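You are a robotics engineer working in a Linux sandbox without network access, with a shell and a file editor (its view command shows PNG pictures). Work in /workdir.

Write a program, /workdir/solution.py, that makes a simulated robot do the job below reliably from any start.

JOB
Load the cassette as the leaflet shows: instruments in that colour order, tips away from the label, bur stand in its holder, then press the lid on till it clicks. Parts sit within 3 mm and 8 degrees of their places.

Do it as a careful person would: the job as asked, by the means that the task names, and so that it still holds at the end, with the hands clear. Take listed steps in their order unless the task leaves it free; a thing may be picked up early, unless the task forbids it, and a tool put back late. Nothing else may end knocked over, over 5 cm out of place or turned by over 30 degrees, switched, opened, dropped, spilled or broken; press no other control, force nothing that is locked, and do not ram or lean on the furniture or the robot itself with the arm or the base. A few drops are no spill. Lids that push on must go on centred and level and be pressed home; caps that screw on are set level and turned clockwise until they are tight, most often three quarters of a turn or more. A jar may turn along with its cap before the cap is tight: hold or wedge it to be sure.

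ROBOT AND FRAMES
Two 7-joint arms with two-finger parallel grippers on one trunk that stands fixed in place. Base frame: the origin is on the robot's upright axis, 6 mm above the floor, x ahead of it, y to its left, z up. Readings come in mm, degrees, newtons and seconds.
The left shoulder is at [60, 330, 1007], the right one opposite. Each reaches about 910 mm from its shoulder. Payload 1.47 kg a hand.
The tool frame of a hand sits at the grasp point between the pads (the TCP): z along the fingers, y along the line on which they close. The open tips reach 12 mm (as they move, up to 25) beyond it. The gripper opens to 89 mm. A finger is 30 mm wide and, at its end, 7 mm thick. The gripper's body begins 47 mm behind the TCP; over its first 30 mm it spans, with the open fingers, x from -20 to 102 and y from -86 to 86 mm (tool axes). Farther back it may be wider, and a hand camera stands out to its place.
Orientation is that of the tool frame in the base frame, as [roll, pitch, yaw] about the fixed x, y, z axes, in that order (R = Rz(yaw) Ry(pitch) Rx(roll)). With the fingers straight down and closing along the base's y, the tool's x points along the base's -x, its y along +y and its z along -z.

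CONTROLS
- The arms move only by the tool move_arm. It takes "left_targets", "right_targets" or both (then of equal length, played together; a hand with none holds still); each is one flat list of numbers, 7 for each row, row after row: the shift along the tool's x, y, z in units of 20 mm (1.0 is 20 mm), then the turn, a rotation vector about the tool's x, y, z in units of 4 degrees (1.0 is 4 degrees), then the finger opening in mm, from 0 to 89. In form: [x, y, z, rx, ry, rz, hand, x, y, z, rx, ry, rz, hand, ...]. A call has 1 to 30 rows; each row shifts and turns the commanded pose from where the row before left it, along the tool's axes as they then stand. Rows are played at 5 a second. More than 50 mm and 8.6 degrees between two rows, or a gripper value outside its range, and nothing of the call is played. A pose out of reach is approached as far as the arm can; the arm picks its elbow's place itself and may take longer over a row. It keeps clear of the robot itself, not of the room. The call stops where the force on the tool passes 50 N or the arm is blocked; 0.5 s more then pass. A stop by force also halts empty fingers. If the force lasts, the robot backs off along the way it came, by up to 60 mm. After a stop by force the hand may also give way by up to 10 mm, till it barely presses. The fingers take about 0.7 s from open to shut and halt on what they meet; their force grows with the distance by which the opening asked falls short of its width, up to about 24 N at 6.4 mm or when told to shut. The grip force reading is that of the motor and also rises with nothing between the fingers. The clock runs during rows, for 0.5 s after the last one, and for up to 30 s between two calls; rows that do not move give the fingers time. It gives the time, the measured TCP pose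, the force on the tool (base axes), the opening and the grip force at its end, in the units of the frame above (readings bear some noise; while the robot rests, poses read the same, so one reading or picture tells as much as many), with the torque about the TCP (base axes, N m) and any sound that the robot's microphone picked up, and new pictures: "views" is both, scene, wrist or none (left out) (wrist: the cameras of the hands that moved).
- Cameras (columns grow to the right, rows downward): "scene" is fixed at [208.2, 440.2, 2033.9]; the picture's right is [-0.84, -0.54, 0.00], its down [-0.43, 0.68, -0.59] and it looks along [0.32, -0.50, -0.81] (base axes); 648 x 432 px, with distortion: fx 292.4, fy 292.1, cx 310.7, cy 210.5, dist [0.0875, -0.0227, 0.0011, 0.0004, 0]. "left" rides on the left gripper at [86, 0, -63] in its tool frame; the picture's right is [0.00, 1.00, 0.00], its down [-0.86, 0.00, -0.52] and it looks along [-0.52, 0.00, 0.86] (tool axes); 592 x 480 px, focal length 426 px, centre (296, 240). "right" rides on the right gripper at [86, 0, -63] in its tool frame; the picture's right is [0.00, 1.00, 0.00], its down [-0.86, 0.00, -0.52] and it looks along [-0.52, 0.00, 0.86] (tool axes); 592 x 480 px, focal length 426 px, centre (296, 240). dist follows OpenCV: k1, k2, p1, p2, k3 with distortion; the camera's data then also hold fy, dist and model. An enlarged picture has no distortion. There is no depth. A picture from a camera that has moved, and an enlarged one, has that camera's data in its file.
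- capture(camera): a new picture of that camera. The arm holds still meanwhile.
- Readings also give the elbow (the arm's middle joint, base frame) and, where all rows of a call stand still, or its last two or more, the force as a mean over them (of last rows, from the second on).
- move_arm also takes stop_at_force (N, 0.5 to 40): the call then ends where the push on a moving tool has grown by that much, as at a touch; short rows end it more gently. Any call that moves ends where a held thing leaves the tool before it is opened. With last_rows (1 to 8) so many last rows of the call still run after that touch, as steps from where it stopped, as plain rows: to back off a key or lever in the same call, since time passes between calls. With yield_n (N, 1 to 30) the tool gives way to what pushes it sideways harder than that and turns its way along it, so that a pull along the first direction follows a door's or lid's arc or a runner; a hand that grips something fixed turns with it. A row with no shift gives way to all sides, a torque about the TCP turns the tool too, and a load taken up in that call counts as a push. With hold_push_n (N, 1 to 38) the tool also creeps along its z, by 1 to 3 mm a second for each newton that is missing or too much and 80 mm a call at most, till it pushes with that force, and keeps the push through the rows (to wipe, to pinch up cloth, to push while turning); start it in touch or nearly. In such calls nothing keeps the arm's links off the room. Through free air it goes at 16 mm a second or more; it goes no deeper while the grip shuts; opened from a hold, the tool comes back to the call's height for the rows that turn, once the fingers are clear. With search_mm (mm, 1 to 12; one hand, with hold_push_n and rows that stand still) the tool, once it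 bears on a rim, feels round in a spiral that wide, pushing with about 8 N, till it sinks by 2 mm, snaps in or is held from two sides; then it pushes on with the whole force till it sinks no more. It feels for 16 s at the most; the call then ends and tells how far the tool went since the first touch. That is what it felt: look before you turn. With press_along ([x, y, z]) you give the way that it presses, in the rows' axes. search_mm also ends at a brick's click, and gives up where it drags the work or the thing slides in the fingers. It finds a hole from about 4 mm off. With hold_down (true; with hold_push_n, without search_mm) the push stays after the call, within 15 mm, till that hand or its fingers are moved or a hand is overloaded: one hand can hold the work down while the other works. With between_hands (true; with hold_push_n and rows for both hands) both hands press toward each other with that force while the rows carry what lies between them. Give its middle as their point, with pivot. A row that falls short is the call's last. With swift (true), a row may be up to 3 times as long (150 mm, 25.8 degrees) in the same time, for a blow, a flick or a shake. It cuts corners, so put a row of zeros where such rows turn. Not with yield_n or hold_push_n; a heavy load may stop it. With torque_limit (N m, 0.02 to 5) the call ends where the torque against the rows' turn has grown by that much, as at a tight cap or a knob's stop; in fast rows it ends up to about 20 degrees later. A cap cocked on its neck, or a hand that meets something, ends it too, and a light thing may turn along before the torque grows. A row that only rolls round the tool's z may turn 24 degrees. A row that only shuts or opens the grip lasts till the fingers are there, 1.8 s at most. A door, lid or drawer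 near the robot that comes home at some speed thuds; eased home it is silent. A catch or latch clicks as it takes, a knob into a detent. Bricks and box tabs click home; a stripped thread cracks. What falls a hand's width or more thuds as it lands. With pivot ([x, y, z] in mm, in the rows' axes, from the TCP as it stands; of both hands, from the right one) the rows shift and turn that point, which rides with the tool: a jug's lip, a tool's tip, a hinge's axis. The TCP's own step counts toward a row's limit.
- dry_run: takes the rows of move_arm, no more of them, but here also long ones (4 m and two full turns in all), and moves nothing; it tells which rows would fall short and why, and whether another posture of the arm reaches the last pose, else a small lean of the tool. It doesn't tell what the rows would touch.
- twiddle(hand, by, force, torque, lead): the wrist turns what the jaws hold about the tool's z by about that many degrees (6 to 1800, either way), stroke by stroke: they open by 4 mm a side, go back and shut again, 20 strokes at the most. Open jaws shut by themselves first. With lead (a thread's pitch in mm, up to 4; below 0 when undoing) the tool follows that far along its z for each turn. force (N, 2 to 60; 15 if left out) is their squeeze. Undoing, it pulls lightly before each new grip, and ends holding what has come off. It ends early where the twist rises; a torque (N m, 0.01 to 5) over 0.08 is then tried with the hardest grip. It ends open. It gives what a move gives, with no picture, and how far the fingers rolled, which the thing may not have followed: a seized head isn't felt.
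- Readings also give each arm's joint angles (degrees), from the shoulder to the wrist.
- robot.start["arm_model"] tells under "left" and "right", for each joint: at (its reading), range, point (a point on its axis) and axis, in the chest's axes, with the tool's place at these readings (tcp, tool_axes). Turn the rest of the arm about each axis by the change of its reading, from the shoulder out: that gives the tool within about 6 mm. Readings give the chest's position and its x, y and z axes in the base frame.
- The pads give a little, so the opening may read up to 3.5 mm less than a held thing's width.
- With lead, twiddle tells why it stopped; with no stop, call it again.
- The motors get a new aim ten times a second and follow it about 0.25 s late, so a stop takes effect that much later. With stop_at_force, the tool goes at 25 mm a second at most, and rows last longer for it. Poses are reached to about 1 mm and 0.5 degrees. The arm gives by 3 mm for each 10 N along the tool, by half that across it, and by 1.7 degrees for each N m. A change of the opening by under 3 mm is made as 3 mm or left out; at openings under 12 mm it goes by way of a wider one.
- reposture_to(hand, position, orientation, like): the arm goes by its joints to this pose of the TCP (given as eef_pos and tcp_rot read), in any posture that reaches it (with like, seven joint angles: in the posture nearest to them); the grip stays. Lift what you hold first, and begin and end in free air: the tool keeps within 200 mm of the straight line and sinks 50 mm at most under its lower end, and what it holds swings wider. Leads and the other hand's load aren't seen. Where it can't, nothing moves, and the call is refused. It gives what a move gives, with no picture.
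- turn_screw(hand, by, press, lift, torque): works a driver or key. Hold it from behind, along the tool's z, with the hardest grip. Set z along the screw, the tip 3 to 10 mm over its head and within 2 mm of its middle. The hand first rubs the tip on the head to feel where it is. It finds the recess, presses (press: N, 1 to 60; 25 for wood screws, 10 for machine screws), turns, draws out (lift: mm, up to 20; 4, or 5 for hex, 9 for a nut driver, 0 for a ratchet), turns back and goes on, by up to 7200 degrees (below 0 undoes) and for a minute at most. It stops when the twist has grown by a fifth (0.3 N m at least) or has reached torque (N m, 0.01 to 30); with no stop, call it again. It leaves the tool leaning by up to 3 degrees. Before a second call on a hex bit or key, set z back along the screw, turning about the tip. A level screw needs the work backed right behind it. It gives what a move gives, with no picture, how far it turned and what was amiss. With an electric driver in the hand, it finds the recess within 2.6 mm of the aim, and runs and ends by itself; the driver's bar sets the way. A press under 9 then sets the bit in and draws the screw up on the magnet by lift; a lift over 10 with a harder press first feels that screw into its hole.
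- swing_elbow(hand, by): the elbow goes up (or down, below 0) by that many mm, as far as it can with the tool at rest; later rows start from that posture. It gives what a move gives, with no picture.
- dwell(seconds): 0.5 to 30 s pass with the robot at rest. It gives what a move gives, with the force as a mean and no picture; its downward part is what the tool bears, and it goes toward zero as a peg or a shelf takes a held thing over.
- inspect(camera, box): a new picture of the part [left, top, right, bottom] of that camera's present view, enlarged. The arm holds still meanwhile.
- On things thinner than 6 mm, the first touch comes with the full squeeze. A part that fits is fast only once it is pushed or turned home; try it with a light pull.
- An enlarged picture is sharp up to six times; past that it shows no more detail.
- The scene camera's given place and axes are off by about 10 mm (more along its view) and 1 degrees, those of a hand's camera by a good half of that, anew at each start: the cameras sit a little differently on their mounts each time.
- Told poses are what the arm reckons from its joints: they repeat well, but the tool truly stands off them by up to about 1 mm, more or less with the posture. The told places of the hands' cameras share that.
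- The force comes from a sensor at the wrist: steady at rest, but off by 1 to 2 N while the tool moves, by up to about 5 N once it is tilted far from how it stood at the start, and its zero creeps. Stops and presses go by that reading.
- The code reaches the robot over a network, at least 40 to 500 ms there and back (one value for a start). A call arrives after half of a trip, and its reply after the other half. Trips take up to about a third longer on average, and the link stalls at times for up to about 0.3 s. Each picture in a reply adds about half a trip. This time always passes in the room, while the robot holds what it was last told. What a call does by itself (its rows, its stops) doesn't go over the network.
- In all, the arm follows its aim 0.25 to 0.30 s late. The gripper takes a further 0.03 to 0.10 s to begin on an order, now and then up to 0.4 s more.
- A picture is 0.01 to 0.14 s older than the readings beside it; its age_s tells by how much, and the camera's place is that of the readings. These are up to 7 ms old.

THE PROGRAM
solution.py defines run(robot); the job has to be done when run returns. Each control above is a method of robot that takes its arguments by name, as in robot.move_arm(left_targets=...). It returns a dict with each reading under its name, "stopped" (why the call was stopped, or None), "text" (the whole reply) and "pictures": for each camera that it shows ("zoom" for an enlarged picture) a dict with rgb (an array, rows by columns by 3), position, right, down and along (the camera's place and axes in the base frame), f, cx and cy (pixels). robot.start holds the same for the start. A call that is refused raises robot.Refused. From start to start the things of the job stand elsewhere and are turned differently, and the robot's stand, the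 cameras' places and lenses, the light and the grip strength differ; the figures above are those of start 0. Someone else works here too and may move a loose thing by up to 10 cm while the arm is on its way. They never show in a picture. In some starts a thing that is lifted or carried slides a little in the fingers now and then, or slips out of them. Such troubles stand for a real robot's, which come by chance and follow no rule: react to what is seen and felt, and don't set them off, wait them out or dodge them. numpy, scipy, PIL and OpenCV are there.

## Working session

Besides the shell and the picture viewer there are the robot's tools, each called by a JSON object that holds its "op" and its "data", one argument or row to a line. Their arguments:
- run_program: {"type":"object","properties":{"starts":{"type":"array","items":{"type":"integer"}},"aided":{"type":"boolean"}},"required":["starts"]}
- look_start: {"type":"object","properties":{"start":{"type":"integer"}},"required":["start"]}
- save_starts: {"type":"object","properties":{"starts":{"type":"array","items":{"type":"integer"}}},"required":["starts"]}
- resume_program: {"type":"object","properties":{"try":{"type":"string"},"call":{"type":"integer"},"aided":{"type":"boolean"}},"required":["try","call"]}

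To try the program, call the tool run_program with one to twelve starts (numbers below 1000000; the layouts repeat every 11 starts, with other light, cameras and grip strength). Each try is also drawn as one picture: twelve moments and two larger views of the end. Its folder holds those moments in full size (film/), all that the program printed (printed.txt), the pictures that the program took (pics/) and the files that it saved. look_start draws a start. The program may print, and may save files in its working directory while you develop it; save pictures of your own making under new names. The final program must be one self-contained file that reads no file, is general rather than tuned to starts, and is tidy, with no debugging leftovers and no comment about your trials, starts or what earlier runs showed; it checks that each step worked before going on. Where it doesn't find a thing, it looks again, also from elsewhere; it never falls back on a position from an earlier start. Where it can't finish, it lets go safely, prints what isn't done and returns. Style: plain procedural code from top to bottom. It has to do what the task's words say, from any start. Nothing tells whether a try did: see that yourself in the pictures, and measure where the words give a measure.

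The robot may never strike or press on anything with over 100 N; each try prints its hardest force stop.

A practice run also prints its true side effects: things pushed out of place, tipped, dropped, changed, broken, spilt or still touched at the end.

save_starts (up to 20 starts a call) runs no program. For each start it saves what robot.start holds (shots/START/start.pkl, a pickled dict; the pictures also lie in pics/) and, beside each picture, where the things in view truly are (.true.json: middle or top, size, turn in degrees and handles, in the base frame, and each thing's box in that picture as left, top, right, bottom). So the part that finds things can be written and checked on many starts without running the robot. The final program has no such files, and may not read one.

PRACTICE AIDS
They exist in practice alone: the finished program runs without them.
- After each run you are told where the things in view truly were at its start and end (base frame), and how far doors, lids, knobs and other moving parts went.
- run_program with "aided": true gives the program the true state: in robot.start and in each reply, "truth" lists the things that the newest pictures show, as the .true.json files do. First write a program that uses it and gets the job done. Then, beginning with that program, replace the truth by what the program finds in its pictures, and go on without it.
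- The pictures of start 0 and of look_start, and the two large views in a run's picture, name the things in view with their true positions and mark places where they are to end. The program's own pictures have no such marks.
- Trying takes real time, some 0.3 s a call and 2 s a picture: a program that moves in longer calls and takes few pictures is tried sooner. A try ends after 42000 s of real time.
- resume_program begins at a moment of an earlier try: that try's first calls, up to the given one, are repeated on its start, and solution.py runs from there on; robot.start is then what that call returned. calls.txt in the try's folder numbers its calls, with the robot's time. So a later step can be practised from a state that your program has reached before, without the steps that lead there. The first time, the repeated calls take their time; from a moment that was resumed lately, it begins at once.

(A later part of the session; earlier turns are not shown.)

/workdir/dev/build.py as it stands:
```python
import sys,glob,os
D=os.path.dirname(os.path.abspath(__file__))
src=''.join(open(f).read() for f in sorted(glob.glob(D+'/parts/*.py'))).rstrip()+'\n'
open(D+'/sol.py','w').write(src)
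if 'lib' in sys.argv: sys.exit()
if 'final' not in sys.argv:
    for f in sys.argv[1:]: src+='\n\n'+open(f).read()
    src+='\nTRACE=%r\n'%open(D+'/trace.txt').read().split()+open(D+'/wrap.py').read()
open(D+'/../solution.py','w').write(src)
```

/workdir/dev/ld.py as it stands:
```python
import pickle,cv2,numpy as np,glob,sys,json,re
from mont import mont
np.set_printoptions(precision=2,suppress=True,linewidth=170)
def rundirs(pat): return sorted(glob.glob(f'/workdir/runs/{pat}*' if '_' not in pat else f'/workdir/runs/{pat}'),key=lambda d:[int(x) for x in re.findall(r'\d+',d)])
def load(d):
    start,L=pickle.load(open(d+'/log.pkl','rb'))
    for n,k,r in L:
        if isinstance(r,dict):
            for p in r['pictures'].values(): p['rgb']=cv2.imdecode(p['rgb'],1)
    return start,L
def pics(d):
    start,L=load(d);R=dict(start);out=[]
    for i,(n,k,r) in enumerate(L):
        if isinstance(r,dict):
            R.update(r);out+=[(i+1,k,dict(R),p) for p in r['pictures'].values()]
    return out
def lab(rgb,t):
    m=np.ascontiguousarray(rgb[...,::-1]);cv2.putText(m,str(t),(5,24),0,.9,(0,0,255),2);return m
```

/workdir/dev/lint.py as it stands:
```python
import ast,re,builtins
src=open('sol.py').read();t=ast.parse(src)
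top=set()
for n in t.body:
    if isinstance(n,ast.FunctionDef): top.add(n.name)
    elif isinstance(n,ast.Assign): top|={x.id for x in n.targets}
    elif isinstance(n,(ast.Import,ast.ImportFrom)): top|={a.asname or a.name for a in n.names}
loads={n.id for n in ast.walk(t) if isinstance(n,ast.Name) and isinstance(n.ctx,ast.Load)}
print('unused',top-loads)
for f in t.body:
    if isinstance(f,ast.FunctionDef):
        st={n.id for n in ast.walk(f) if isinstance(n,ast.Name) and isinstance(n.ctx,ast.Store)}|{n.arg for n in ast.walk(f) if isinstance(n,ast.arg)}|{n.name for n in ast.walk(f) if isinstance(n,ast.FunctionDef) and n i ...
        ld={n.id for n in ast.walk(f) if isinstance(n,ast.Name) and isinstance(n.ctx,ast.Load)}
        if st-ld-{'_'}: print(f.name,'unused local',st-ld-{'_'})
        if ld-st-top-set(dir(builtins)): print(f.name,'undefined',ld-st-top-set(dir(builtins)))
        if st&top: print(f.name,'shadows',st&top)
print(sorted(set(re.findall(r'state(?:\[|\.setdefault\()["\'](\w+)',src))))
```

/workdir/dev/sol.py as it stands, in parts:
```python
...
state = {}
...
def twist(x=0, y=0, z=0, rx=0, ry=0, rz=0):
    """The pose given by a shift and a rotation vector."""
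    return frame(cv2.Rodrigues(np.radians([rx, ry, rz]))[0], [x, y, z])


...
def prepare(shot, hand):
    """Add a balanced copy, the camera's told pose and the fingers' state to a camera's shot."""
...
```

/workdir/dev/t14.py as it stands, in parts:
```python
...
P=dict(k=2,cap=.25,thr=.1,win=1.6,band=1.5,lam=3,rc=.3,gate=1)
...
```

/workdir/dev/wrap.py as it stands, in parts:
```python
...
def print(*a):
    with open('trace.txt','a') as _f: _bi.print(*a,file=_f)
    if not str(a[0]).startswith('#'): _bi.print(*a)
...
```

```bash
cd /workdir/dev; python3 build.py final; python3 lint.py; awk 'length>100' sol.py; cp -r parts parts_v2; cp ../solution.py solution_v2.py; diff solution_v1.py ../solution.py | grep -v '^<' | cut -c3- | sed -n 1,260p; grep -nE "open\(|pickle|truth|import " ../solution.py
```

```text
unused {'run'}
['aim', 'board', 'clicked', 'decoys', 'failed', 'gap', 'grasps', 'lid_place', 'mount', 'notches', 'order', 'reading', 'rested', 'robot', 'stand_upright', 'to_do', 'where']
a34,45
# The steel neck and the wires beyond it as y, z and radius. Their bends belong pointing down.
NECK = [(42, 0, 3.8), (54.5, 0, 1.4)]
WIRES = {"black": [(56, 0, 1.1), (61.5, 0, 1.1)],
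         "blue": [(57, 0, 1.1), (65, 0, 1.1)],
         "green": [(56, 0, 0.5), (69.3, 0, 0.5), (77.9, 4, 0.5), (82.7, -5.3, 0.5)],
         "orange": [(56, 0, 0.6), (68.1, 0, 0.6), (74.9, 2.9, 0.6), (80.3, -2.5, 0.6)],
         "pink": [(56, 0, 0.7), (67, 0, 0.7), (73.5, 2.9, 0.7), (79.6, 2, 0.7), (82.5, -3.5, 0.7)],
         "purple": [(56, 0, 0.7), (72.1, 0, 0.7), (79.7, -3.5, 0.7), (80.4, -3.8, 2.3)],
         "red": [(56, 0, 0.7), (69.4, 0, 0.7), (75.6, 3.1, 0.7), (81.9, -4.5, 1.4)],
         "yellow": [(56, 0, 0.5), (68.3, 0, 0.5), (75.6, 3.2, 0.5), (80.7, 1.9, 0.5),
                    (82.4, -1.8, 0.5), (79.7, -5.8, 0.5)]}
ROLL_STROKE = 45  # a rolled handle comes to rest after each such turn
0a273,281
def enlarge(picture, pixel, factor):
    """A new, enlarged picture of the surroundings of a pixel in the picture just taken."""
    size = np.array(picture["grey"].shape[::-1])
    corner = np.clip(pixel - size / factor / 2, 0, size - size / factor)
    box = np.r_[corner, corner + size / factor].round().astype(int).tolist()
    reply = call("inspect", camera=picture["hand"], box=box)
    return prepare(reply["pictures"]["zoom"], picture["hand"])


4a676,724
def edge_field(image):
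    """An image's edges as vectors at twice their angle: either side may be the darker one."""
    down, right = np.gradient(cv2.GaussianBlur(cv2.pyrDown(image), (0, 0), 0.7))
    strength = right ** 2 + down ** 2 + 60
    return np.dstack([(right ** 2 - down ** 2) / strength, 2 * right * down / strength])


def tip_shape(name):
    """An instrument's steel end as convex pieces, each given by points."""
    ball = unit(grid(*[(-1, -0.4, 0.4, 1)] * 3))
    joints = [radius * ball + [0, y, z] for y, z, radius in NECK + WIRES[name]]
    pieces = [np.concatenate(pair) for pair in zip(joints, joints[1:])]
    if name == "blue":  # the mirror
        rims = [(*radius * direction(angle), z)
                for radius, z in ((10, -1.15), (8.9, 1.15)) for angle in range(0, 360, 10)]
        pieces.append(apply(twist(y=73.7, z=-1.9, rx=28.4), rims))
    if name == "black":  # the spatula's blade
        pieces.append(grid([-3, 3], [61.5, 83.5], [-0.5, 0.5]))
    return pieces


def blade_end_sharpness(picture, pose, roll):
    """How sharp an edge shows about where the spatula's blade ends at this roll."""
    strip = grid(np.linspace(-2.5, 2.5, 15), np.arange(80.5, 86.5, 0.15), [0])
    strips = [apply(twist(x, ry=roll), strip) for x in np.linspace(-1.5, 1.5, 7)]
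    shades = np.log(sample(picture["grey"], project(picture, pose, strips), 0) + 20)
    return abs(np.diff(shades.reshape(7, 15, -1).mean(1))).max() + 1e-6


def tip_matches(name, picture, pose, rolls):
    """How well an instrument's steel end fits an enlarged picture at each of these rolls."""
    seen, pieces, matches = edge_field(picture["grey"]), tip_shape(name), []
    neck, tip = project(picture, pose, grid([0], [55, 80], [0]))
    lengthwise = -direction(2 * bearing(tip - neck))
    for roll in rolls:
        drawing = np.full_like(picture["grey"], 60)
        for piece in pieces:
            cover(picture, drawing, pose @ twist(ry=roll), piece)
        drawn = edge_field(drawing)[14:-14, 14:-14]
        # Edges along the axis count for little, since holes and highlights have them too.
        weighted = np.where((unit(drawn) @ lengthwise > 0.85)[..., None], drawn / 4, drawn)
        matches.append(cv2.matchTemplate(seen, weighted, cv2.TM_CCORR).max()
                       / ((weighted * drawn).sum() + 1))
    if name == "black":
        sharpness = np.array([blade_end_sharpness(picture, pose, roll) for roll in rolls])
        return matches * sharpness / sharpness.max()
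    return np.array(matches)


2,716c782
-
        order = spot and colour_order(enlarge(picture, spot, 3))
7,838c903,904
-
def look_along(hand, ray, target):
    """A picture of a point, taken along a ray as nearly as the arm gets there."""
6,851c912,913
-
    travel(hand, poses[np.argmin(costs + norm(rays - unit(ray), axis=1))], OPEN)
    return look(hand)
6c918,920
-
    outward = bearing(middle_of("stand") - SHOULDER[hand])
    pictures = [look_along(hand, np.r_[direction(outward + side), -1.2], middle_of("stand"))
                for side in (90, 180, 270, 0)]
8a983,996
def measure_roll(name):
    """How far an instrument is rolled about its axis, as its tip shows. None if it isn't seen."""
    pose, rolls = state["where"][name], np.arange(-180, 180, 3)
    if name == "black":  # the spatula is alike on both its faces
        rolls = rolls[abs(rolls) <= 90]
    tip = apply(pose, [0, 68, 0])
    hand, matches = nearer_hand(tip), 0
    for ray in ((1.2, 0.2, -1), (0, 1, -1), (-1.2, 0.2, -1)):
        picture = look_along(hand, pose[:3, :3] @ ray, tip)
        close_up = enlarge(picture, project(picture, np.eye(4), tip), 4.5)
        matches += tip_matches(name, close_up, pose, rolls) / 3
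    return rolls[matches.argmax()] if matches.max() > 0.4 else None


80a1359,1365
def approach(hand, pose, gap):
    """Bring the open fingers down to a tool pose. Tells whether they got there without a touch."""
    return (travel(hand, within_reach(hand, twist(z=22) @ pose @ twist(z=-22), 2), gap)
            and not touches(hand, (pose @ twist(z=-22), 5), (pose @ twist(z=-14), 4))
            and not touches(hand, (pose, 2.5)) and is_at(hand, pose))


85,1288c1370
-
    arrived = approach(hand, pose, grasp["gap"])
76a1459,1479
def roll_in_place(name, angle):
    """Turn an instrument about its axis, stroke by stroke. False if there is too little room."""
    origin, strokes = state["where"][name], max(1, round(abs(angle) / ROLL_STROKE))
    stroke = np.clip(angle / strokes, -ROLL_STROKE, ROLL_STROKE)
    best = best_grasp(name, origin, origin @ twist(ry=stroke), exact=True, limit=40)
    if not best:
        return False
    _, hand, grasp = best
    arc = [(origin @ twist(ry=part) @ grasp["pose"], 4) for part in np.linspace(0, stroke, 6)]
    going_well = approach(hand, origin @ grasp["pose"], grasp["gap"])
    while going_well and strokes:
        set_gap(hand, 0, rows=4)
        going_well = holding(hand, grasp) and not touches(hand, *arc, force=12)
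        set_gap(hand, grasp["gap"], rows=4)
        strokes -= 1
        if going_well and strokes:
            going_well = not touches(hand, *arc[::-1], force=6)
    withdraw(hand)
    return going_well


38a1542,1552
def relocate(name, hand, grasp, target):
    """Transfer a thing. False if it was lost; then it is sought, with what it may have hit."""
    if transfer(name, hand, grasp, target):
        return True
    state["stand_upright"] &= name != "stand"
    find(name)
    if over_cassette(middle_of(name), 60):
        review_cassette(skip=name)
    return False


66,1470c1580
-
            if not relocate(name, hand, grasp, target):
27a1638,1661
def move_aside(name):
    """Move an instrument to a notch that has room to roll it. Tells whether it lies there."""
    moves = [(rest, 0, [(rest @ twist(ry=ROLL_STROKE), 0, None)]) for rest in rests(name)]
    best = cheapest_move(name, state["where"][name], moves, 50)
    if not best:
        return False
    _, hand, grasp, rest = best
    return relocate(name, hand, grasp, rest) and examine(name, hand, rest @ grasp["pose"])


def load_instrument(name):
    """Put an instrument in its place and, if it has rolled, turn its tip down again."""
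    for tries_left in range(5, -1, -1):
        put_in_place(name)
        roll = measure_roll(name)
        if roll is None:
            continue
        if abs(roll) < 7:
            return
        if tries_left and not roll_in_place(name, -roll) and move_aside(name):
            roll_in_place(name, -roll)
    print(f"The {name} instrument may lie rolled about its axis.")


35c1669,1672
-
            if name in INSTRUMENTS:
                load_instrument(name)
            else:
                put_in_place(name)
5:import itertools
7:import cv2
8:import numpy as np
9:from numpy.linalg import inv, norm
10:from scipy import ndimage
11:from scipy.optimize import least_squares
12:from scipy.spatial.transform import Rotation
```

{"op": "run_program", "data": {
  "starts": [212,323,434,545,656,767,878,989,1100,1211,1322,1433]
}}

```text
start 212: the program ran to its end; ended at 731 s after 338 calls; force stops 0; side effects: none; picture: runs/042_start212/film.png
truly, at the start (base frame, mm): open instrument cassette middle [696.0, -94.0, 754.0], turned -111.0 degrees; blue mouth mirror middle [697.0, -398.0, 756.0], turned 174.0 degrees; yellow dental probe middle [605.0, -388.0, 756.0], turned -6.0 degrees; green gum probe middle [759.0, -405.0, 756.0], turned 174.0 degrees; orange spoon excavator middle [543.0, -381.0, 757.0], turned 174.0 degrees; red filling plugger middle [636.0, -393.0, 757.0], turned -6.0 degrees; purple ball burnisher middle [728.0, -403.0, 757.0], turned -6.0 degrees; pink hand scaler middle [574.0, -385.0, 757.0], turned 174.0 degrees; black cement spatula middle [667.0, -395.0, 757.0], turned 174.0 degrees; gold bur stand middle [803.0, -409.0, 753.0], turned -6.0 degrees; cassette lid middle [736.0, 234.0, 756.0], turned -6.0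 degrees; white instrument board middle [676.0, -396.0, 747.0], turned -96.0 degrees
truly, at the end (base frame, mm): open instrument cassette middle [696.0, -94.0, 754.0], turned -111.0 degrees; blue mouth mirror middle [734.0, 7.0, 755.0], turned -111.0 degrees; yellow dental probe middle [725.0, -16.0, 755.0], turned -111.0 degrees; green gum probe middle [716.0, -39.0, 755.0], turned -111.0 degrees; orange spoon excavator middle [707.0, -62.0, 756.0], turned -111.0 degrees; red filling plugger middle [696.0, -85.0, 756.0], turned -111.0 degrees; purple ball burnisher middle [689.0, -109.0, 756.0], turned -111.0 degrees; pink hand scaler middle [681.0, -132.0, 756.0], turned -111.0 degrees; black cement spatula middle [672.0, -156.0, 756.0], turned -111.0 degrees; gold bur stand middle [659.0, -190.0, 756.0], turned 69.0 degrees; cassette lid middle [696.0, -94.0, 776.0], turned 69.0 degrees; white instrument board middle [676.0, -396.0, 747.0], turned -96.0 degrees; teal t-shirt middle [846.0, 615.0, 739.0], its own corners (two of the hem, then the upper outer ends) [[586.0, 433.0, 739.0], [587.0, 798.0, 740.0], [973.0, 889.0, 740.0], [972.0, 340.0, 740.0]], the middle of its top edge [1070.0, 614.0, 738.0], 100% lying open
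The cassette is loaded and its lid has clicked home.

start 323: the program ran to its end; ended at 660 s after 349 calls; force stops 0; side effects: none; picture: runs/042_start323/film.png
truly, at the start (base frame, mm): open instrument cassette middle [696.0, -103.0, 748.0], turned -95.0 degrees; blue mouth mirror middle [716.0, -396.0, 750.0], turned 173.0 degrees; yellow dental probe middle [624.0, -385.0, 750.0], turned -7.0 degrees; green gum probe middle [777.0, -404.0, 750.0], turned 173.0 degrees; orange spoon excavator middle [562.0, -376.0, 751.0], turned 173.0 degrees; red filling plugger middle [654.0, -390.0, 751.0], turned -7.0 degrees; purple ball burnisher middle [747.0, -402.0, 751.0], turned -7.0 degrees; pink hand scaler middle [593.0, -381.0, 751.0], turned 173.0 degrees; black cement spatula middle [685.0, -392.0, 751.0], turned 173.0 degrees; gold bur stand middle [831.0, -350.0, 747.0], turned -173.0 degrees; cassette lid middle [742.0, 190.0, 750.0], turned 6.0 degrees; white instrument board middle [694.0, -394.0, 741.0], turned -97.0 degrees; blue lid board middle [742.0, 190.0, 736.0], turned -84.0 degrees
truly, at the end (base frame, mm): open instrument cassette middle [750.0, -105.0, 748.0], turned -95.0 degrees; blue mouth mirror middle [759.0, 3.0, 749.0], turned -96.0 degrees; yellow dental probe middle [757.0, -22.0, 749.0], turned -95.0 degrees; green gum probe middle [756.0, -47.0, 749.0], turned -95.0 degrees; orange spoon excavator middle [752.0, -72.0, 750.0], turned -95.0 degrees; red filling plugger middle [749.0, -97.0, 750.0], turned -96.0 degrees; purple ball burnisher middle [747.0, -122.0, 750.0], turned -95.0 degrees; pink hand scaler middle [746.0, -147.0, 750.0], turned -95.0 degrees; black cement spatula middle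 [744.0, -171.0, 750.0], turned -95.0 degrees; gold bur stand middle [740.0, -209.0, 750.0], turned 85.0 degrees; cassette lid middle [750.0, -105.0, 770.0], turned 85.0 degrees; white instrument board middle [694.0, -394.0, 741.0], turned -97.0 degrees; teal t-shirt middle [892.0, 570.0, 733.0], its own corners (two of the hem, then the upper outer ends) [[623.0, 400.0, 733.0], [641.0, 765.0, 734.0], [1032.0, 838.0, 734.0], [1005.0, 289.0, 734.0]], the middle of its top edge [1115.0, 559.0, 733.0], 100% lying open
The cassette is loaded and its lid has clicked home.

start 434: the program ran to its end; ended at 794 s after 402 calls; force stops 0; side effects: none; picture: runs/042_start434/film.png
truly, at the start (base frame, mm): open instrument cassette middle [688.0, 0.0, 767.0], turned -103.0 degrees; blue mouth mirror middle [703.0, -309.0, 769.0], turned -179.0 degrees; yellow dental probe middle [610.0, -311.0, 769.0], turned 1.0 degrees; green gum probe middle [765.0, -308.0, 769.0], turned -179.0 degrees; orange spoon excavator middle [548.0, -311.0, 770.0], turned -179.0 degrees; red filling plugger middle [641.0, -312.0, 770.0], turned 1.0 degrees; purple ball burnisher middle [734.0, -310.0, 770.0], turned 1.0 degrees; pink hand scaler middle [579.0, -311.0, 770.0], turned -179.0 degrees; black cement spatula middle [672.0, -309.0, 770.0], turned -179.0 degrees; gold bur stand middle [809.0, -307.0, 766.0], turned 1.0 degrees; cassette lid middle [721.0, 324.0, 769.0], turned -17.0 degrees; white instrument board middle [681.0, -309.0, 760.0], turned -89.0 degrees
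truly, at the end (base frame, mm): open instrument cassette middle [688.0, 0.0, 767.0], turned -103.0 degrees; blue mouth mirror middle [713.0, 104.0, 768.0], turned -103.0 degrees; yellow dental probe middle [707.0, 80.0, 768.0], turned -103.0 degrees; green gum probe middle [702.0, 56.0, 768.0], turned -103.0 degrees; orange spoon excavator middle [695.0, 32.0, 769.0], turned -103.0 degrees; red filling plugger middle [688.0, 8.0, 769.0], turned -103.0 degrees; purple ball burnisher middle [682.0, -17.0, 769.0], turned -103.0 degrees; pink hand scaler middle [678.0, -41.0, 769.0], turned -103.0 degrees; black cement spatula middle [672.0, -65.0, 769.0], turned -103.0 degrees; gold bur stand middle [664.0, -102.0, 769.0], turned 77.0 degrees; cassette lid middle [688.0, 0.0, 789.0], turned -103.0 degrees; white instrument board middle [681.0, -309.0, 760.0], turned -89.0 degrees; blue lid board middle [721.0, 324.0, 755.0], turned -107.0 degrees; teal t-shirt middle [861.0, 717.0, 752.0], its own corners (two of the hem, then the upper outer ends) [[599.0, 539.0, 752.0], [605.0, 904.0, 753.0], [993.0, 990.0, 753.0], [984.0, 441.0, 753.0]], the middle of its top edge [1085.0, 713.0, 752.0], 100% lying open
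The cassette is loaded and its lid has clicked home.

start 545: the program ran to its end; ended at 709 s after 369 calls; force stops 0; side effects: none; picture: runs/042_start545/film.png
truly, at the start (base frame, mm): open instrument cassette middle [682.0, 16.0, 748.0], turned 172.0 degrees; blue mouth mirror middle [730.0, -242.0, 750.0], turned 176.0 degrees; yellow dental probe middle [637.0, -235.0, 751.0], turned -4.0 degrees; green gum probe middle [792.0, -246.0, 751.0], turned 176.0 degrees; orange spoon excavator middle [575.0, -230.0, 751.0], turned 176.0 degrees; red filling plugger middle [668.0, -239.0, 751.0], turned -4.0 degrees; purple ball burnisher middle [761.0, -245.0, 751.0], turned -4.0 degrees; pink hand scaler middle [606.0, -233.0, 751.0], turned 176.0 degrees; black cement spatula middle [699.0, -239.0, 751.0], turned 176.0 degrees; gold bur stand middle [919.0, -246.0, 744.0], turned 75.0 degrees; cassette lid middle [707.0, 343.0, 750.0], turned -6.0 degrees
truly, at the end (base frame, mm): open instrument cassette middle [682.0, 16.0, 748.0], turned 172.0 degrees; blue mouth mirror middle [789.0, 2.0, 749.0], turned 172.0 degrees; yellow dental probe middle [764.0, 5.0, 750.0], turned 172.0 degrees; green gum probe middle [740.0, 10.0, 750.0], turned 173.0 degrees; orange spoon excavator middle [715.0, 12.0, 750.0], turned 172.0 degrees; red filling plugger middle [691.0, 18.0, 750.0], turned 172.0 degrees; purple ball burnisher middle [665.0, 19.0, 750.0], turned 172.0 degrees; pink hand scaler middle [640.0, 22.0, 750.0], turned 173.0 degrees; black cement spatula middle [616.0, 26.0, 750.0], turned 172.0 degrees; gold bur stand middle [579.0, 30.0, 751.0], turned 173.0 degrees; cassette lid middle [682.0, 16.0, 770.0],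 turned -8.0 degrees; blue lid board middle [707.0, 343.0, 736.0], turned -96.0 degrees; teal t-shirt middle [839.0, 732.0, 733.0], its own corners (two of the hem, then the upper outer ends) [[586.0, 540.0, 733.0], [573.0, 905.0, 734.0], [956.0, 1011.0, 734.0], [976.0, 463.0, 734.0]], the middle of its top edge [1063.0, 741.0, 733.0], 100% lying open; white instrument board middle [708.0, -240.0, 742.0], turned -94.0 degrees
The cassette is loaded and its lid has clicked home.

start 656: the program ran to its end; ended at 795 s after 407 calls; force stops 0; side effects: none; picture: runs/042_start656/film.png
truly, at the start (base frame, mm): open instrument cassette middle [729.0, -64.0, 758.0], turned -78.0 degrees; blue mouth mirror middle [719.0, -351.0, 760.0], turned 175.0 degrees; yellow dental probe middle [627.0, -342.0, 760.0], turned -5.0 degrees; green gum probe middle [781.0, -356.0, 760.0], turned 175.0 degrees; orange spoon excavator middle [565.0, -336.0, 761.0], turned 175.0 degrees; red filling plugger middle [658.0, -347.0, 761.0], turned -5.0 degrees; purple ball burnisher middle [750.0, -355.0, 761.0], turned -5.0 degrees; pink hand scaler middle [596.0, -339.0, 761.0], turned 175.0 degrees; black cement spatula middle [689.0, -348.0, 761.0], turned 175.0 degrees; gold bur stand middle [912.0, -380.0, 753.0], turned -148.0 degrees; cassette lid middle [750.0, 234.0, 760.0], turned -4.0 degrees; white instrument board middle [698.0, -348.0, 751.0], turned -95.0 degrees
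truly, at the end (base frame, mm): open instrument cassette middle [729.0, -64.0, 758.0], turned -78.0 degrees; blue mouth mirror middle [707.0, 42.0, 759.0], turned -78.0 degrees; yellow dental probe middle [712.0, 17.0, 759.0], turned -78.0 degrees; green gum probe middle [718.0, -6.0, 759.0], turned -78.0 degrees; orange spoon excavator middle [722.0, -32.0, 760.0], turned -78.0 degrees; red filling plugger middle [726.0, -57.0, 760.0], turned -78.0 degrees; purple ball burnisher middle [731.0, -81.0, 760.0], turned -78.0 degrees; pink hand scaler middle [738.0, -104.0, 760.0], turned -78.0 degrees; black cement spatula middle [741.0, -130.0, 760.0], turned -78.0 degrees; gold bur stand middle [750.0, -165.0, 760.0], turned 102.0 degrees; cassette lid middle [729.0, -64.0, 780.0], turned -78.0 degrees; white instrument board middle [698.0, -348.0, 751.0], turned -95.0 degrees; teal t-shirt middle [884.0, 635.0, 743.0], its own corners (two of the hem, then the upper outer ends) [[621.0, 457.0, 743.0], [627.0, 822.0, 744.0], [1016.0, 907.0, 744.0], [1006.0, 358.0, 744.0]], the middle of its top edge [1108.0, 631.0, 743.0], 100% lying open
The cassette is loaded and its lid has clicked home.

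start 767: the program ran to its end; ended at 945 s after 463 calls; force stops 0; side effects: none; picture: runs/042_start767/film.png
truly, at the start (base frame, mm): open instrument cassette middle [687.0, 14.0, 751.0], turned -26.0 degrees; blue mouth mirror middle [701.0, -274.0, 753.0], turned 175.0 degrees; yellow dental probe middle [609.0, -266.0, 753.0], turned -5.0 degrees; green gum probe middle [763.0, -280.0, 753.0], turned 175.0 degrees; orange spoon excavator middle [547.0, -259.0, 754.0], turned 175.0 degrees; red filling plugger middle [639.0, -270.0, 754.0], turned -5.0 degrees; purple ball burnisher middle [732.0, -279.0, 754.0], turned -5.0 degrees; pink hand scaler middle [578.0, -263.0, 754.0], turned 175.0 degrees; black cement spatula middle [670.0, -271.0, 754.0], turned 175.0 degrees; gold bur stand middle [808.0, -312.0, 750.0], turned 176.0 degrees; cassette lid middle [752.0, 301.0, 753.0], turned -11.0 degrees; white instrument board middle [679.0, -272.0, 744.0], turned -95.0 degrees
truly, at the end (base frame, mm): open instrument cassette middle [688.0, 16.0, 751.0], turned -27.0 degrees; blue mouth mirror middle [591.0, 63.0, 752.0], turned -26.0 degrees; yellow dental probe middle [614.0, 53.0, 752.0], turned -27.0 degrees; green gum probe middle [636.0, 41.0, 752.0], turned -27.0 degrees; orange spoon excavator middle [657.0, 29.0, 753.0], turned -27.0 degrees; red filling plugger middle [681.0, 18.0, 753.0], turned -27.0 degrees; purple ball burnisher middle [702.0, 7.0, 753.0], turned -27.0 degrees; pink hand scaler middle [726.0, -3.0, 753.0], turned -26.0 degrees; black cement spatula middle [747.0, -14.0, 753.0], turned -27.0 degrees; gold bur stand middle [781.0, -32.0, 753.0], turned 153.0 degrees; cassette lid middle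 [688.0, 16.0, 773.0], turned -27.0 degrees; white instrument board middle [679.0, -272.0, 744.0], turned -95.0 degrees; blue lid board middle [752.0, 301.0, 739.0], turned -101.0 degrees; teal t-shirt middle [890.0, 690.0, 736.0], its own corners (two of the hem, then the upper outer ends) [[621.0, 522.0, 736.0], [640.0, 886.0, 737.0], [1031.0, 958.0, 737.0], [1003.0, 409.0, 737.0]], the middle of its top edge [1114.0, 678.0, 736.0], 100% lying open
The cassette is loaded and its lid has clicked home.

start 878: the program ran to its end; ended at 670 s after 335 calls; force stops 0; side effects: none; picture: runs/042_start878/film.png
truly, at the start (base frame, mm): open instrument cassette middle [674.0, -42.0, 753.0], turned -102.0 degrees; blue mouth mirror middle [693.0, -348.0, 756.0], turned 179.0 degrees; yellow dental probe middle [600.0, -346.0, 756.0], turned -1.0 degrees; green gum probe middle [755.0, -349.0, 756.0], turned 179.0 degrees; orange spoon excavator middle [538.0, -344.0, 756.0], turned 179.0 degrees; red filling plugger middle [631.0, -349.0, 756.0], turned -1.0 degrees; purple ball burnisher middle [724.0, -350.0, 756.0], turned -1.0 degrees; pink hand scaler middle [569.0, -346.0, 756.0], turned 179.0 degrees; black cement spatula middle [662.0, -347.0, 756.0], turned 179.0 degrees; gold bur stand middle [923.0, -346.0, 749.0], turned -158.0 degrees; cassette lid middle [702.0, 242.0, 755.0], turned -6.0 degrees
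truly, at the end (base frame, mm): open instrument cassette middle [674.0, -42.0, 753.0], turned -102.0 degrees; blue mouth mirror middle [696.0, 64.0, 755.0], turned -103.0 degrees; yellow dental probe middle [691.0, 40.0, 755.0], turned -102.0 degrees; green gum probe middle [686.0, 15.0, 755.0], turned -102.0 degrees; orange spoon excavator middle [680.0, -9.0, 755.0], turned -102.0 degrees; red filling plugger middle [674.0, -34.0, 755.0], turned -102.0 degrees; purple ball burnisher middle [669.0, -58.0, 755.0], turned -102.0 degrees; pink hand scaler middle [666.0, -83.0, 755.0], turned -102.0 degrees; black cement spatula middle [660.0, -107.0, 755.0], turned -102.0 degrees; gold bur stand middle [652.0, -143.0, 756.0], turned -102.0 degrees; cassette lid middle [674.0, -42.0, 775.0], turned -102.0 degrees; white instrument board middle [671.0, -348.0, 747.0], turned -91.0 degrees; teal t-shirt middle [863.0, 644.0, 739.0], its own corners (two of the hem, then the upper outer ends) [[598.0, 469.0, 738.0], [608.0, 834.0, 739.0], [997.0, 915.0, 739.0], [982.0, 366.0, 739.0]], the middle of its top edge [1086.0, 638.0, 738.0], 100% lying open; blue lid board middle [702.0, 242.0, 741.0], turned -96.0 degrees
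The cassette is loaded and its lid has clicked home.

start 989: the program ran to its end; ended at 593 s after 325 calls; force stops 0; side effects: none; picture: runs/042_start989/film.png
truly, at the start (base frame, mm): open instrument cassette middle [684.0, -69.0, 761.0], turned 166.0 degrees; blue mouth mirror middle [681.0, -344.0, 763.0], turned 173.0 degrees; yellow dental probe middle [589.0, -333.0, 763.0], turned -7.0 degrees; green gum probe middle [743.0, -351.0, 763.0], turned 173.0 degrees; orange spoon excavator middle [527.0, -324.0, 764.0], turned 173.0 degrees; red filling plugger middle [619.0, -338.0, 764.0], turned -7.0 degrees; purple ball burnisher middle [712.0, -349.0, 764.0], turned -7.0 degrees; pink hand scaler middle [558.0, -329.0, 764.0], turned 173.0 degrees; black cement spatula middle [650.0, -340.0, 764.0], turned 173.0 degrees; gold bur stand middle [856.0, -336.0, 757.0], turned 162.0 degrees; cassette lid middle [717.0, 177.0, 763.0], turned -3.0 degrees; blue lid board middle [717.0, 177.0, 749.0], turned -93.0 degrees; white instrument board middle [659.0, -341.0, 755.0], turned -97.0 degrees
truly, at the end (base frame, mm): open instrument cassette middle [684.0, -69.0, 761.0], turned 166.0 degrees; blue mouth mirror middle [790.0, -94.0, 762.0], turned 167.0 degrees; yellow dental probe middle [765.0, -88.0, 762.0], turned 167.0 degrees; green gum probe middle [741.0, -82.0, 762.0], turned 167.0 degrees; orange spoon excavator middle [717.0, -76.0, 763.0], turned 167.0 degrees; red filling plugger middle [693.0, -68.0, 763.0], turned 166.0 degrees; purple ball burnisher middle [669.0, -62.0, 763.0], turned 167.0 degrees; pink hand scaler middle [644.0, -59.0, 763.0], turned 167.0 degrees; black cement spatula middle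 [619.0, -53.0, 763.0], turned 167.0 degrees; gold bur stand middle [583.0, -45.0, 764.0], turned 166.0 degrees; cassette lid middle [684.0, -69.0, 783.0], turned -14.0 degrees; white instrument board middle [659.0, -341.0, 755.0], turned -97.0 degrees; teal t-shirt middle [879.0, 635.0, 746.0], its own corners (two of the hem, then the upper outer ends) [[610.0, 466.0, 746.0], [629.0, 831.0, 747.0], [1020.0, 902.0, 747.0], [991.0, 354.0, 747.0]], the middle of its top edge [1102.0, 623.0, 746.0], 100% lying open
The cassette is loaded and its lid has clicked home.

start 1100: the program ran to its end; ended at 922 s after 447 calls; force stops 0; side effects: none; picture: runs/042_start1100/film.png
truly, at the start (base frame, mm): open instrument cassette middle [686.0, 114.0, 759.0], turned 8.0 degrees; blue mouth mirror middle [707.0, -199.0, 761.0], turned -178.0 degrees; yellow dental probe middle [614.0, -203.0, 762.0], turned 2.0 degrees; green gum probe middle [769.0, -197.0, 762.0], turned -178.0 degrees; orange spoon excavator middle [552.0, -205.0, 762.0], turned -178.0 degrees; red filling plugger middle [645.0, -204.0, 762.0], turned 2.0 degrees; purple ball burnisher middle [738.0, -200.0, 762.0], turned 2.0 degrees; pink hand scaler middle [583.0, -205.0, 762.0], turned -178.0 degrees; black cement spatula middle [676.0, -201.0, 762.0], turned -178.0 degrees; gold bur stand middle [909.0, -173.0, 755.0], turned 30.0 degrees; cassette lid middle [661.0, 386.0, 761.0], turned 4.0 degrees; white instrument board middle [685.0, -200.0, 753.0], turned -88.0 degrees
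truly, at the end (base frame, mm): open instrument cassette middle [685.0, 115.0, 759.0], turned 8.0 degrees; blue mouth mirror middle [578.0, 99.0, 760.0], turned 9.0 degrees; yellow dental probe middle [604.0, 102.0, 761.0], turned 9.0 degrees; green gum probe middle [628.0, 106.0, 761.0], turned 9.0 degrees; orange spoon excavator middle [653.0, 108.0, 761.0], turned 8.0 degrees; red filling plugger middle [678.0, 111.0, 761.0], turned 8.0 degrees; purple ball burnisher middle [702.0, 115.0, 761.0], turned 8.0 degrees; pink hand scaler middle [727.0, 120.0, 761.0], turned 7.0 degrees; black cement spatula middle [752.0, 124.0, 761.0], turned 9.0 degrees; gold bur stand middle [788.0, 129.0, 762.0], turned 9.0 degrees; cassette lid middle [685.0, 115.0, 781.0], turned 8.0 degrees; blue lid board middle [661.0, 386.0, 747.0], turned -86.0 degrees; teal t-shirt middle [778.0, 804.0, 744.0], its own corners (two of the hem, then the upper outer ends) [[533.0, 602.0, 744.0], [504.0, 965.0, 745.0], [883.0, 1088.0, 745.0], [926.0, 540.0, 745.0]], the middle of its top edge [1001.0, 822.0, 744.0], 100% lying open
The cassette is loaded and its lid has clicked home.

start 1211: the program ran to its end; ended at 861 s after 438 calls; force stops 0; side effects: none; picture: runs/042_start1211/film.png
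truly, at the start (base frame, mm): open instrument cassette middle [704.0, 165.0, 759.0], turned 176.0 degrees; blue mouth mirror middle [726.0, -119.0, 761.0], turned 179.0 degrees; yellow dental probe middle [633.0, -117.0, 761.0], turned -1.0 degrees; green gum probe middle [788.0, -120.0, 761.0], turned 179.0 degrees; orange spoon excavator middle [571.0, -115.0, 762.0], turned 179.0 degrees; red filling plugger middle [664.0, -119.0, 762.0], turned -1.0 degrees; purple ball burnisher middle [757.0, -121.0, 762.0], turned -1.0 degrees; pink hand scaler middle [602.0, -116.0, 762.0], turned 179.0 degrees; black cement spatula middle [695.0, -118.0, 762.0], turned 179.0 degrees; gold bur stand middle [826.0, -54.0, 759.0], turned -171.0 degrees; cassette lid middle [649.0, 430.0, 761.0], turned -5.0 degrees; blue lid board middle [649.0, 430.0, 747.0], turned -95.0 degrees
truly, at the end (base frame, mm): open instrument cassette middle [704.0, 165.0, 759.0], turned 176.0 degrees; blue mouth mirror middle [813.0, 159.0, 760.0], turned 176.0 degrees; yellow dental probe middle [787.0, 159.0, 760.0], turned 175.0 degrees; green gum probe middle [763.0, 161.0, 760.0], turned 176.0 degrees; orange spoon excavator middle [737.0, 164.0, 761.0], turned 176.0 degrees; red filling plugger middle [712.0, 167.0, 761.0], turned 176.0 degrees; purple ball burnisher middle [688.0, 169.0, 761.0], turned 176.0 degrees; pink hand scaler middle [662.0, 168.0, 761.0], turned 176.0 degrees; black cement spatula middle [637.0, 170.0, 761.0], turned 176.0 degrees; gold bur stand middle [601.0, 173.0, 762.0], turned 176.0 degrees; cassette lid middle [704.0, 165.0, 781.0], turned -4.0 degrees; blue lid board middle [649.0, 430.0, 747.0], turned -95.0 degrees; teal t-shirt middle [721.0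, 834.0, 744.0], its own corners (two of the hem, then the upper outer ends) [[493.0, 613.0, 744.0], [436.0, 973.0, 745.0], [804.0, 1125.0, 745.0], [889.0, 583.0, 745.0]], the middle of its top edge [942.0, 869.0, 744.0], 100% lying open
The cassette is loaded and its lid has clicked home.

start 1322: the program ran to its end; ended at 957 s after 466 calls; force stops 0; side effects: none; picture: runs/042_start1322/film.png
truly, at the start (base frame, mm): open instrument cassette middle [689.0, 23.0, 749.0], turned -95.0 degrees; blue mouth mirror middle [729.0, -255.0, 752.0], turned -180.0 degrees; yellow dental probe middle [636.0, -255.0, 752.0], turned 0.0 degrees; green gum probe middle [791.0, -255.0, 752.0], turned -180.0 degrees; orange spoon excavator middle [574.0, -254.0, 752.0], turned -180.0 degrees; red filling plugger middle [667.0, -257.0, 752.0], turned 0.0 degrees; purple ball burnisher middle [760.0, -257.0, 752.0], turned 0.0 degrees; pink hand scaler middle [605.0, -255.0, 752.0], turned -180.0 degrees; black cement spatula middle [698.0, -255.0, 752.0], turned -180.0 degrees; gold bur stand middle [835.0, -255.0, 749.0], turned 0.0 degrees; cassette lid middle [691.0, 328.0, 751.0], turned 16.0 degrees; white instrument board middle [707.0, -255.0, 743.0], turned -90.0 degrees; blue lid board middle [691.0, 328.0, 737.0], turned -74.0 degrees
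truly, at the end (base frame, mm): open instrument cassette middle [690.0, 24.0, 749.0], turned -95.0 degrees; blue mouth mirror middle [699.0, 132.0, 751.0], turned -95.0 degrees; yellow dental probe middle [697.0, 107.0, 751.0], turned -95.0 degrees; green gum probe middle [695.0, 82.0, 751.0], turned -95.0 degrees; orange spoon excavator middle [692.0, 56.0, 751.0], turned -95.0 degrees; red filling plugger middle [689.0, 32.0, 751.0], turned -95.0 degrees; purple ball burnisher middle [685.0, 8.0, 751.0], turned -95.0 degrees; pink hand scaler middle [686.0, -18.0, 751.0], turned -95.0 degrees; black cement spatula middle [684.0, -43.0, 751.0], turned -95.0 degrees; gold bur stand middle [680.0, -79.0, 752.0], turned 85.0 degrees; cassette lid middle [690.0, 24.0, 771.0], turned -95.0 degrees; teal t-shirt middle [785.0, 742.0, 735.0], its own corners (two of the hem, then the upper outer ends) [[543.0, 536.0, 734.0], [509.0, 900.0, 735.0], [886.0, 1027.0, 735.0], [937.0, 481.0, 735.0]], the middle of its top edge [1008.0, 763.0, 734.0], 100% lying open; blue lid board middle [691.0, 328.0, 737.0], turned -74.0 degrees; white instrument board middle [707.0, -255.0, 743.0], turned -90.0 degrees
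The orange instrument may lie rolled about its axis.
The cassette is loaded and its lid has clicked home.

start 1433: the program ran to its end; ended at 641 s after 329 calls; force stops 0; side effects: none; picture: runs/042_start1433/film.png
truly, at the start (base frame, mm): open instrument cassette middle [696.0, -94.0, 748.0], turned -111.0 degrees; blue mouth mirror middle [697.0, -398.0, 750.0], turned 174.0 degrees; yellow dental probe middle [605.0, -388.0, 751.0], turned -6.0 degrees; green gum probe middle [759.0, -405.0, 751.0], turned 174.0 degrees; orange spoon excavator middle [543.0, -381.0, 751.0], turned 174.0 degrees; red filling plugger middle [636.0, -393.0, 751.0], turned -6.0 degrees; purple ball burnisher middle [728.0, -403.0, 751.0], turned -6.0 degrees; pink hand scaler middle [574.0, -385.0, 751.0], turned 174.0 degrees; black cement spatula middle [667.0, -395.0, 751.0], turned 174.0 degrees; gold bur stand middle [803.0, -409.0, 748.0], turned -6.0 degrees; cassette lid middle [736.0, 234.0, 750.0], turned -6.0 degrees; white instrument board middle [676.0, -396.0, 742.0], turned -96.0 degrees; blue lid board middle [736.0, 234.0, 736.0], turned -96.0 degrees
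truly, at the end (base frame, mm): open instrument cassette middle [696.0, -94.0, 748.0], turned -111.0 degrees; blue mouth mirror middle [735.0, 8.0, 749.0], turned -111.0 degrees; yellow dental probe middle [726.0, -16.0, 750.0], turned -111.0 degrees; green gum probe middle [717.0, -39.0, 750.0], turned -110.0 degrees; orange spoon excavator middle [706.0, -62.0, 750.0], turned -110.0 degrees; red filling plugger middle [697.0, -85.0, 750.0], turned -110.0 degrees; purple ball burnisher middle [689.0, -109.0, 750.0], turned -111.0 degrees; pink hand scaler middle [681.0, -132.0, 750.0], turned -110.0 degrees; black cement spatula middle [672.0, -156.0, 750.0], turned -110.0 degrees; gold bur stand middle [659.0, -190.0, 751.0], turned 69.0 degrees; cassette lid middle [696.0, -94.0, 770.0], turned -111.0 degrees; white instrument board middle [676.0, -396.0, 742.0], turned -96.0 degrees; teal t-shirt middle [846.0, 615.0, 733.0], its own corners (two of the hem, then the upper outer ends) [[586.0, 433.0, 733.0], [587.0, 798.0, 734.0], [973.0, 889.0, 734.0], [972.0, 340.0, 734.0]], the middle of its top edge [1070.0, 614.0, 733.0], 100% lying open
The cassette is loaded and its lid has clicked home.
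```

```bash
cd /workdir/runs/042_start1322; ls; ls pics | wc -l; ls pics | grep -i zoom | grep png | tr '\n' ' '; sed -n '150,156p' calls.txt | cut -c1-260; cat pics/$(ls pics | grep -i zoom | grep json | head -1); cd ..; for d in 042_*; do echo $d $(grep -ciE "left the tool" $d/calls.txt) $(grep -oiE "thud|snap|crack" $d/calls.txt | tr '\n' ' '); done
```

```text
calls.txt
film
film.png
pics
printed.txt
solution.py
318
052_zoom.png 087_zoom.png 092_zoom.png 095_zoom.png 123_zoom.png 128_zoom.png 132_zoom.png 159_zoom.png 163_zoom.png 167_zoom.png 193_zoom.png 198_zoom.png 201_zoom.png 219_zoom.png 223_zoom.png 226_zoom.png 244_zoom.png 248_zoom.png 251_zoom.png 269_zoom.png 273_zoom.png 276_zoom.png 293_zoom.png 298_zoom.png 301_zoom.png 318_zoom.png 322_zoom.png 325_zoom.png 351_zoom.png 355_zoom.png 358_zoom.png 398_zoom.png 402_zoom.png 405_zoom.png 429_zoom.png 433_zoom.png 437_zoom.png 460_zoom.png 463_zoom.png 467_zoom.png 150 316.6 s move_arm
151 320.4 s move_arm
152 321.8 s move_arm
153 323.8 s move_arm
154 325.2 s move_arm
155 325.4 s capture
156 326.7 s move_arm
{"position": [818.9, 22.0, 1229.9], "right": [-0.3745, -0.9272, -0.0041], "down": [-0.8773, 0.3558, -0.3222], "along": [0.3002, -0.1171, -0.9467], "f": 1273.0, "cx": 762.4, "cy": 512.1, "age_s": 0.04}042_start1100 0
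042_start1211 0
042_start1322 0
042_start1433 0
042_start212 0
042_start323 0
042_start434 0
042_start545 0
042_start656 0
042_start767 0
042_start878 0
042_start989 0
```

```bash
cd /workdir/dev; cat > fe.py <<'E'
import numpy as np,sys
H=[0,.5,.5,1.5,2,2,.5,.5,0];X=[-108+25*k for k in range(8)]+[104]
for l in sys.stdin:
    v=np.array(l.split(),float);c=v[1:3];P=v[4:].reshape(-1,2)-c;best=None
    out=[]
    for a in np.radians(v[3]+np.array([0,-.5,.5])):
        e=P@np.array([[np.cos(a),-np.sin(a)],[np.sin(a),np.cos(a)]])-np.c_[X,-np.array(H)];out.append(np.linalg.norm(e,axis=1))
    print(int(v[0]),out[0].round(1),'max',out[0].max().round(1),'with yaw rounding',np.max(out).round(1))
E
python3 fe.py <<'E'
212 696 -94 -111 734 7 725 -16 716 -39 707 -62 696 -85 689 -109 681 -132 672 -156 659 -190
323 750 -105 -95 759 3 757 -22 756 -47 752 -72 749 -97 747 -122 746 -147 744 -171 740 -209
434 688 0 -103 713 104 707 80 702 56 695 32 688 8 682 -17 678 -41 672 -65 664 -102
545 682 16 172 789 2 764 5 740 10 715 12 691 18 665 19 640 22 616 26 579 30
656 729 -64 -78 707 42 712 17 718 -6 722 -32 726 -57 731 -81 738 -104 741 -130 750 -165
767 688 16 -27 591 63 614 53 636 41 657 29 681 18 702 7 726 -3 747 -14 781 -32
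878 674 -42 -102 696 64 691 40 686 15 680 -9 674 -34 669 -58 666 -83 660 -107 652 -143
989 684 -69 166 790 -94 765 -88 741 -82 717 -76 693 -68 669 -62 644 -59 619 -53 583 -45
1100 685 115 8 578 99 604 102 628 106 653 108 678 111 702 115 727 120 752 124 788 129
1211 704 165 176 813 159 787 159 763 161 737 164 712 167 688 169 662 168 637 170 601 173
1322 690 24 -95 699 132 697 107 695 82 692 56 689 32 685 8 686 -18 684 -43 680 -79
1433 696 -94 -111 735 8 726 -16 717 -39 706 -62 697 -85 689 -109 681 -132 672 -156 659 -190
E
```

```text
212 [0.7 0.4 0.7 0.9 1.3 1.  1.2 0.6 1.1] max 1.3 with yaw rounding 1.7
323 [0.6 0.4 1.5 0.6 0.3 0.5 0.3 0.8 1. ] max 1.5 with yaw rounding 2.0
434 [1.4 1.3 1.6 1.1 0.3 0.9 0.2 0.5 0.9] max 1.6 with yaw rounding 2.2
545 [1.  0.3 1.7 0.9 1.4 1.4 0.6 0.3 0.5] max 1.7 with yaw rounding 2.2
656 [0.6 0.8 2.1 1.3 0.7 0.4 1.4 1.5 1. ] max 2.1 with yaw rounding 2.5
767 [2.2 0.3 0.9 1.1 1.  0.6 1.  1.  0.9] max 2.2 with yaw rounding 3.1
878 [0.6 0.7 0.5 0.7 0.4 0.5 1.2 0.6 0.8] max 1.2 with yaw rounding 1.6
989 [1.7 0.7 0.8 0.8 1.2 1.4 0.9 0.7 1.2] max 1.7 with yaw rounding 2.5
1100 [1.  1.5 0.6 1.  1.1 0.4 0.5 0.6 0.5] max 1.5 with yaw rounding 2.1
1211 [2.  0.7 1.2 0.2 0.6 1.2 0.4 0.3 1.1] max 2.0 with yaw rounding 2.8
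1322 [0.6 0.4 0.5 1.2 0.3 1.7 0.3 0.5 1.1] max 1.7 with yaw rounding 2.0
1433 [1.2 0.8 1.  0.8 0.8 1.  1.2 0.6 1.1] max 1.2 with yaw rounding 1.6
```

```bash
cd /workdir/dev; cat > t55.py <<'E'
from tl import *
d='/workdir/runs/042_start1322/pics/';Z=sorted(glob.glob(d+'*zoom.png'))[10:28]
P=twist(690,24,749+1.5,rz=-95)@twist(-33,.5);ims=[[],[],[]];R=np.arange(-30,31,3)
for j,f in enumerate(Z):
    p=json.load(open(f[:-3]+'json'));p['rgb']=cv2.imread(f)[...,::-1].copy()
    state['reading']={'left_eef_pos':[0,0,0],'left_tcp_rot':[0,0,0],'left_finger_gap':89};p=prepare(p,'left')
    ims[j%3].append(cv2.resize(p['rgb'][...,::-1],None,fx=.5,fy=.5,interpolation=cv2.INTER_AREA))
cv2.imwrite('/tmp/a.png',np.vstack([np.hstack(r) for r in ims]))
E
python3 t55.py
```

```text
(no output)
```

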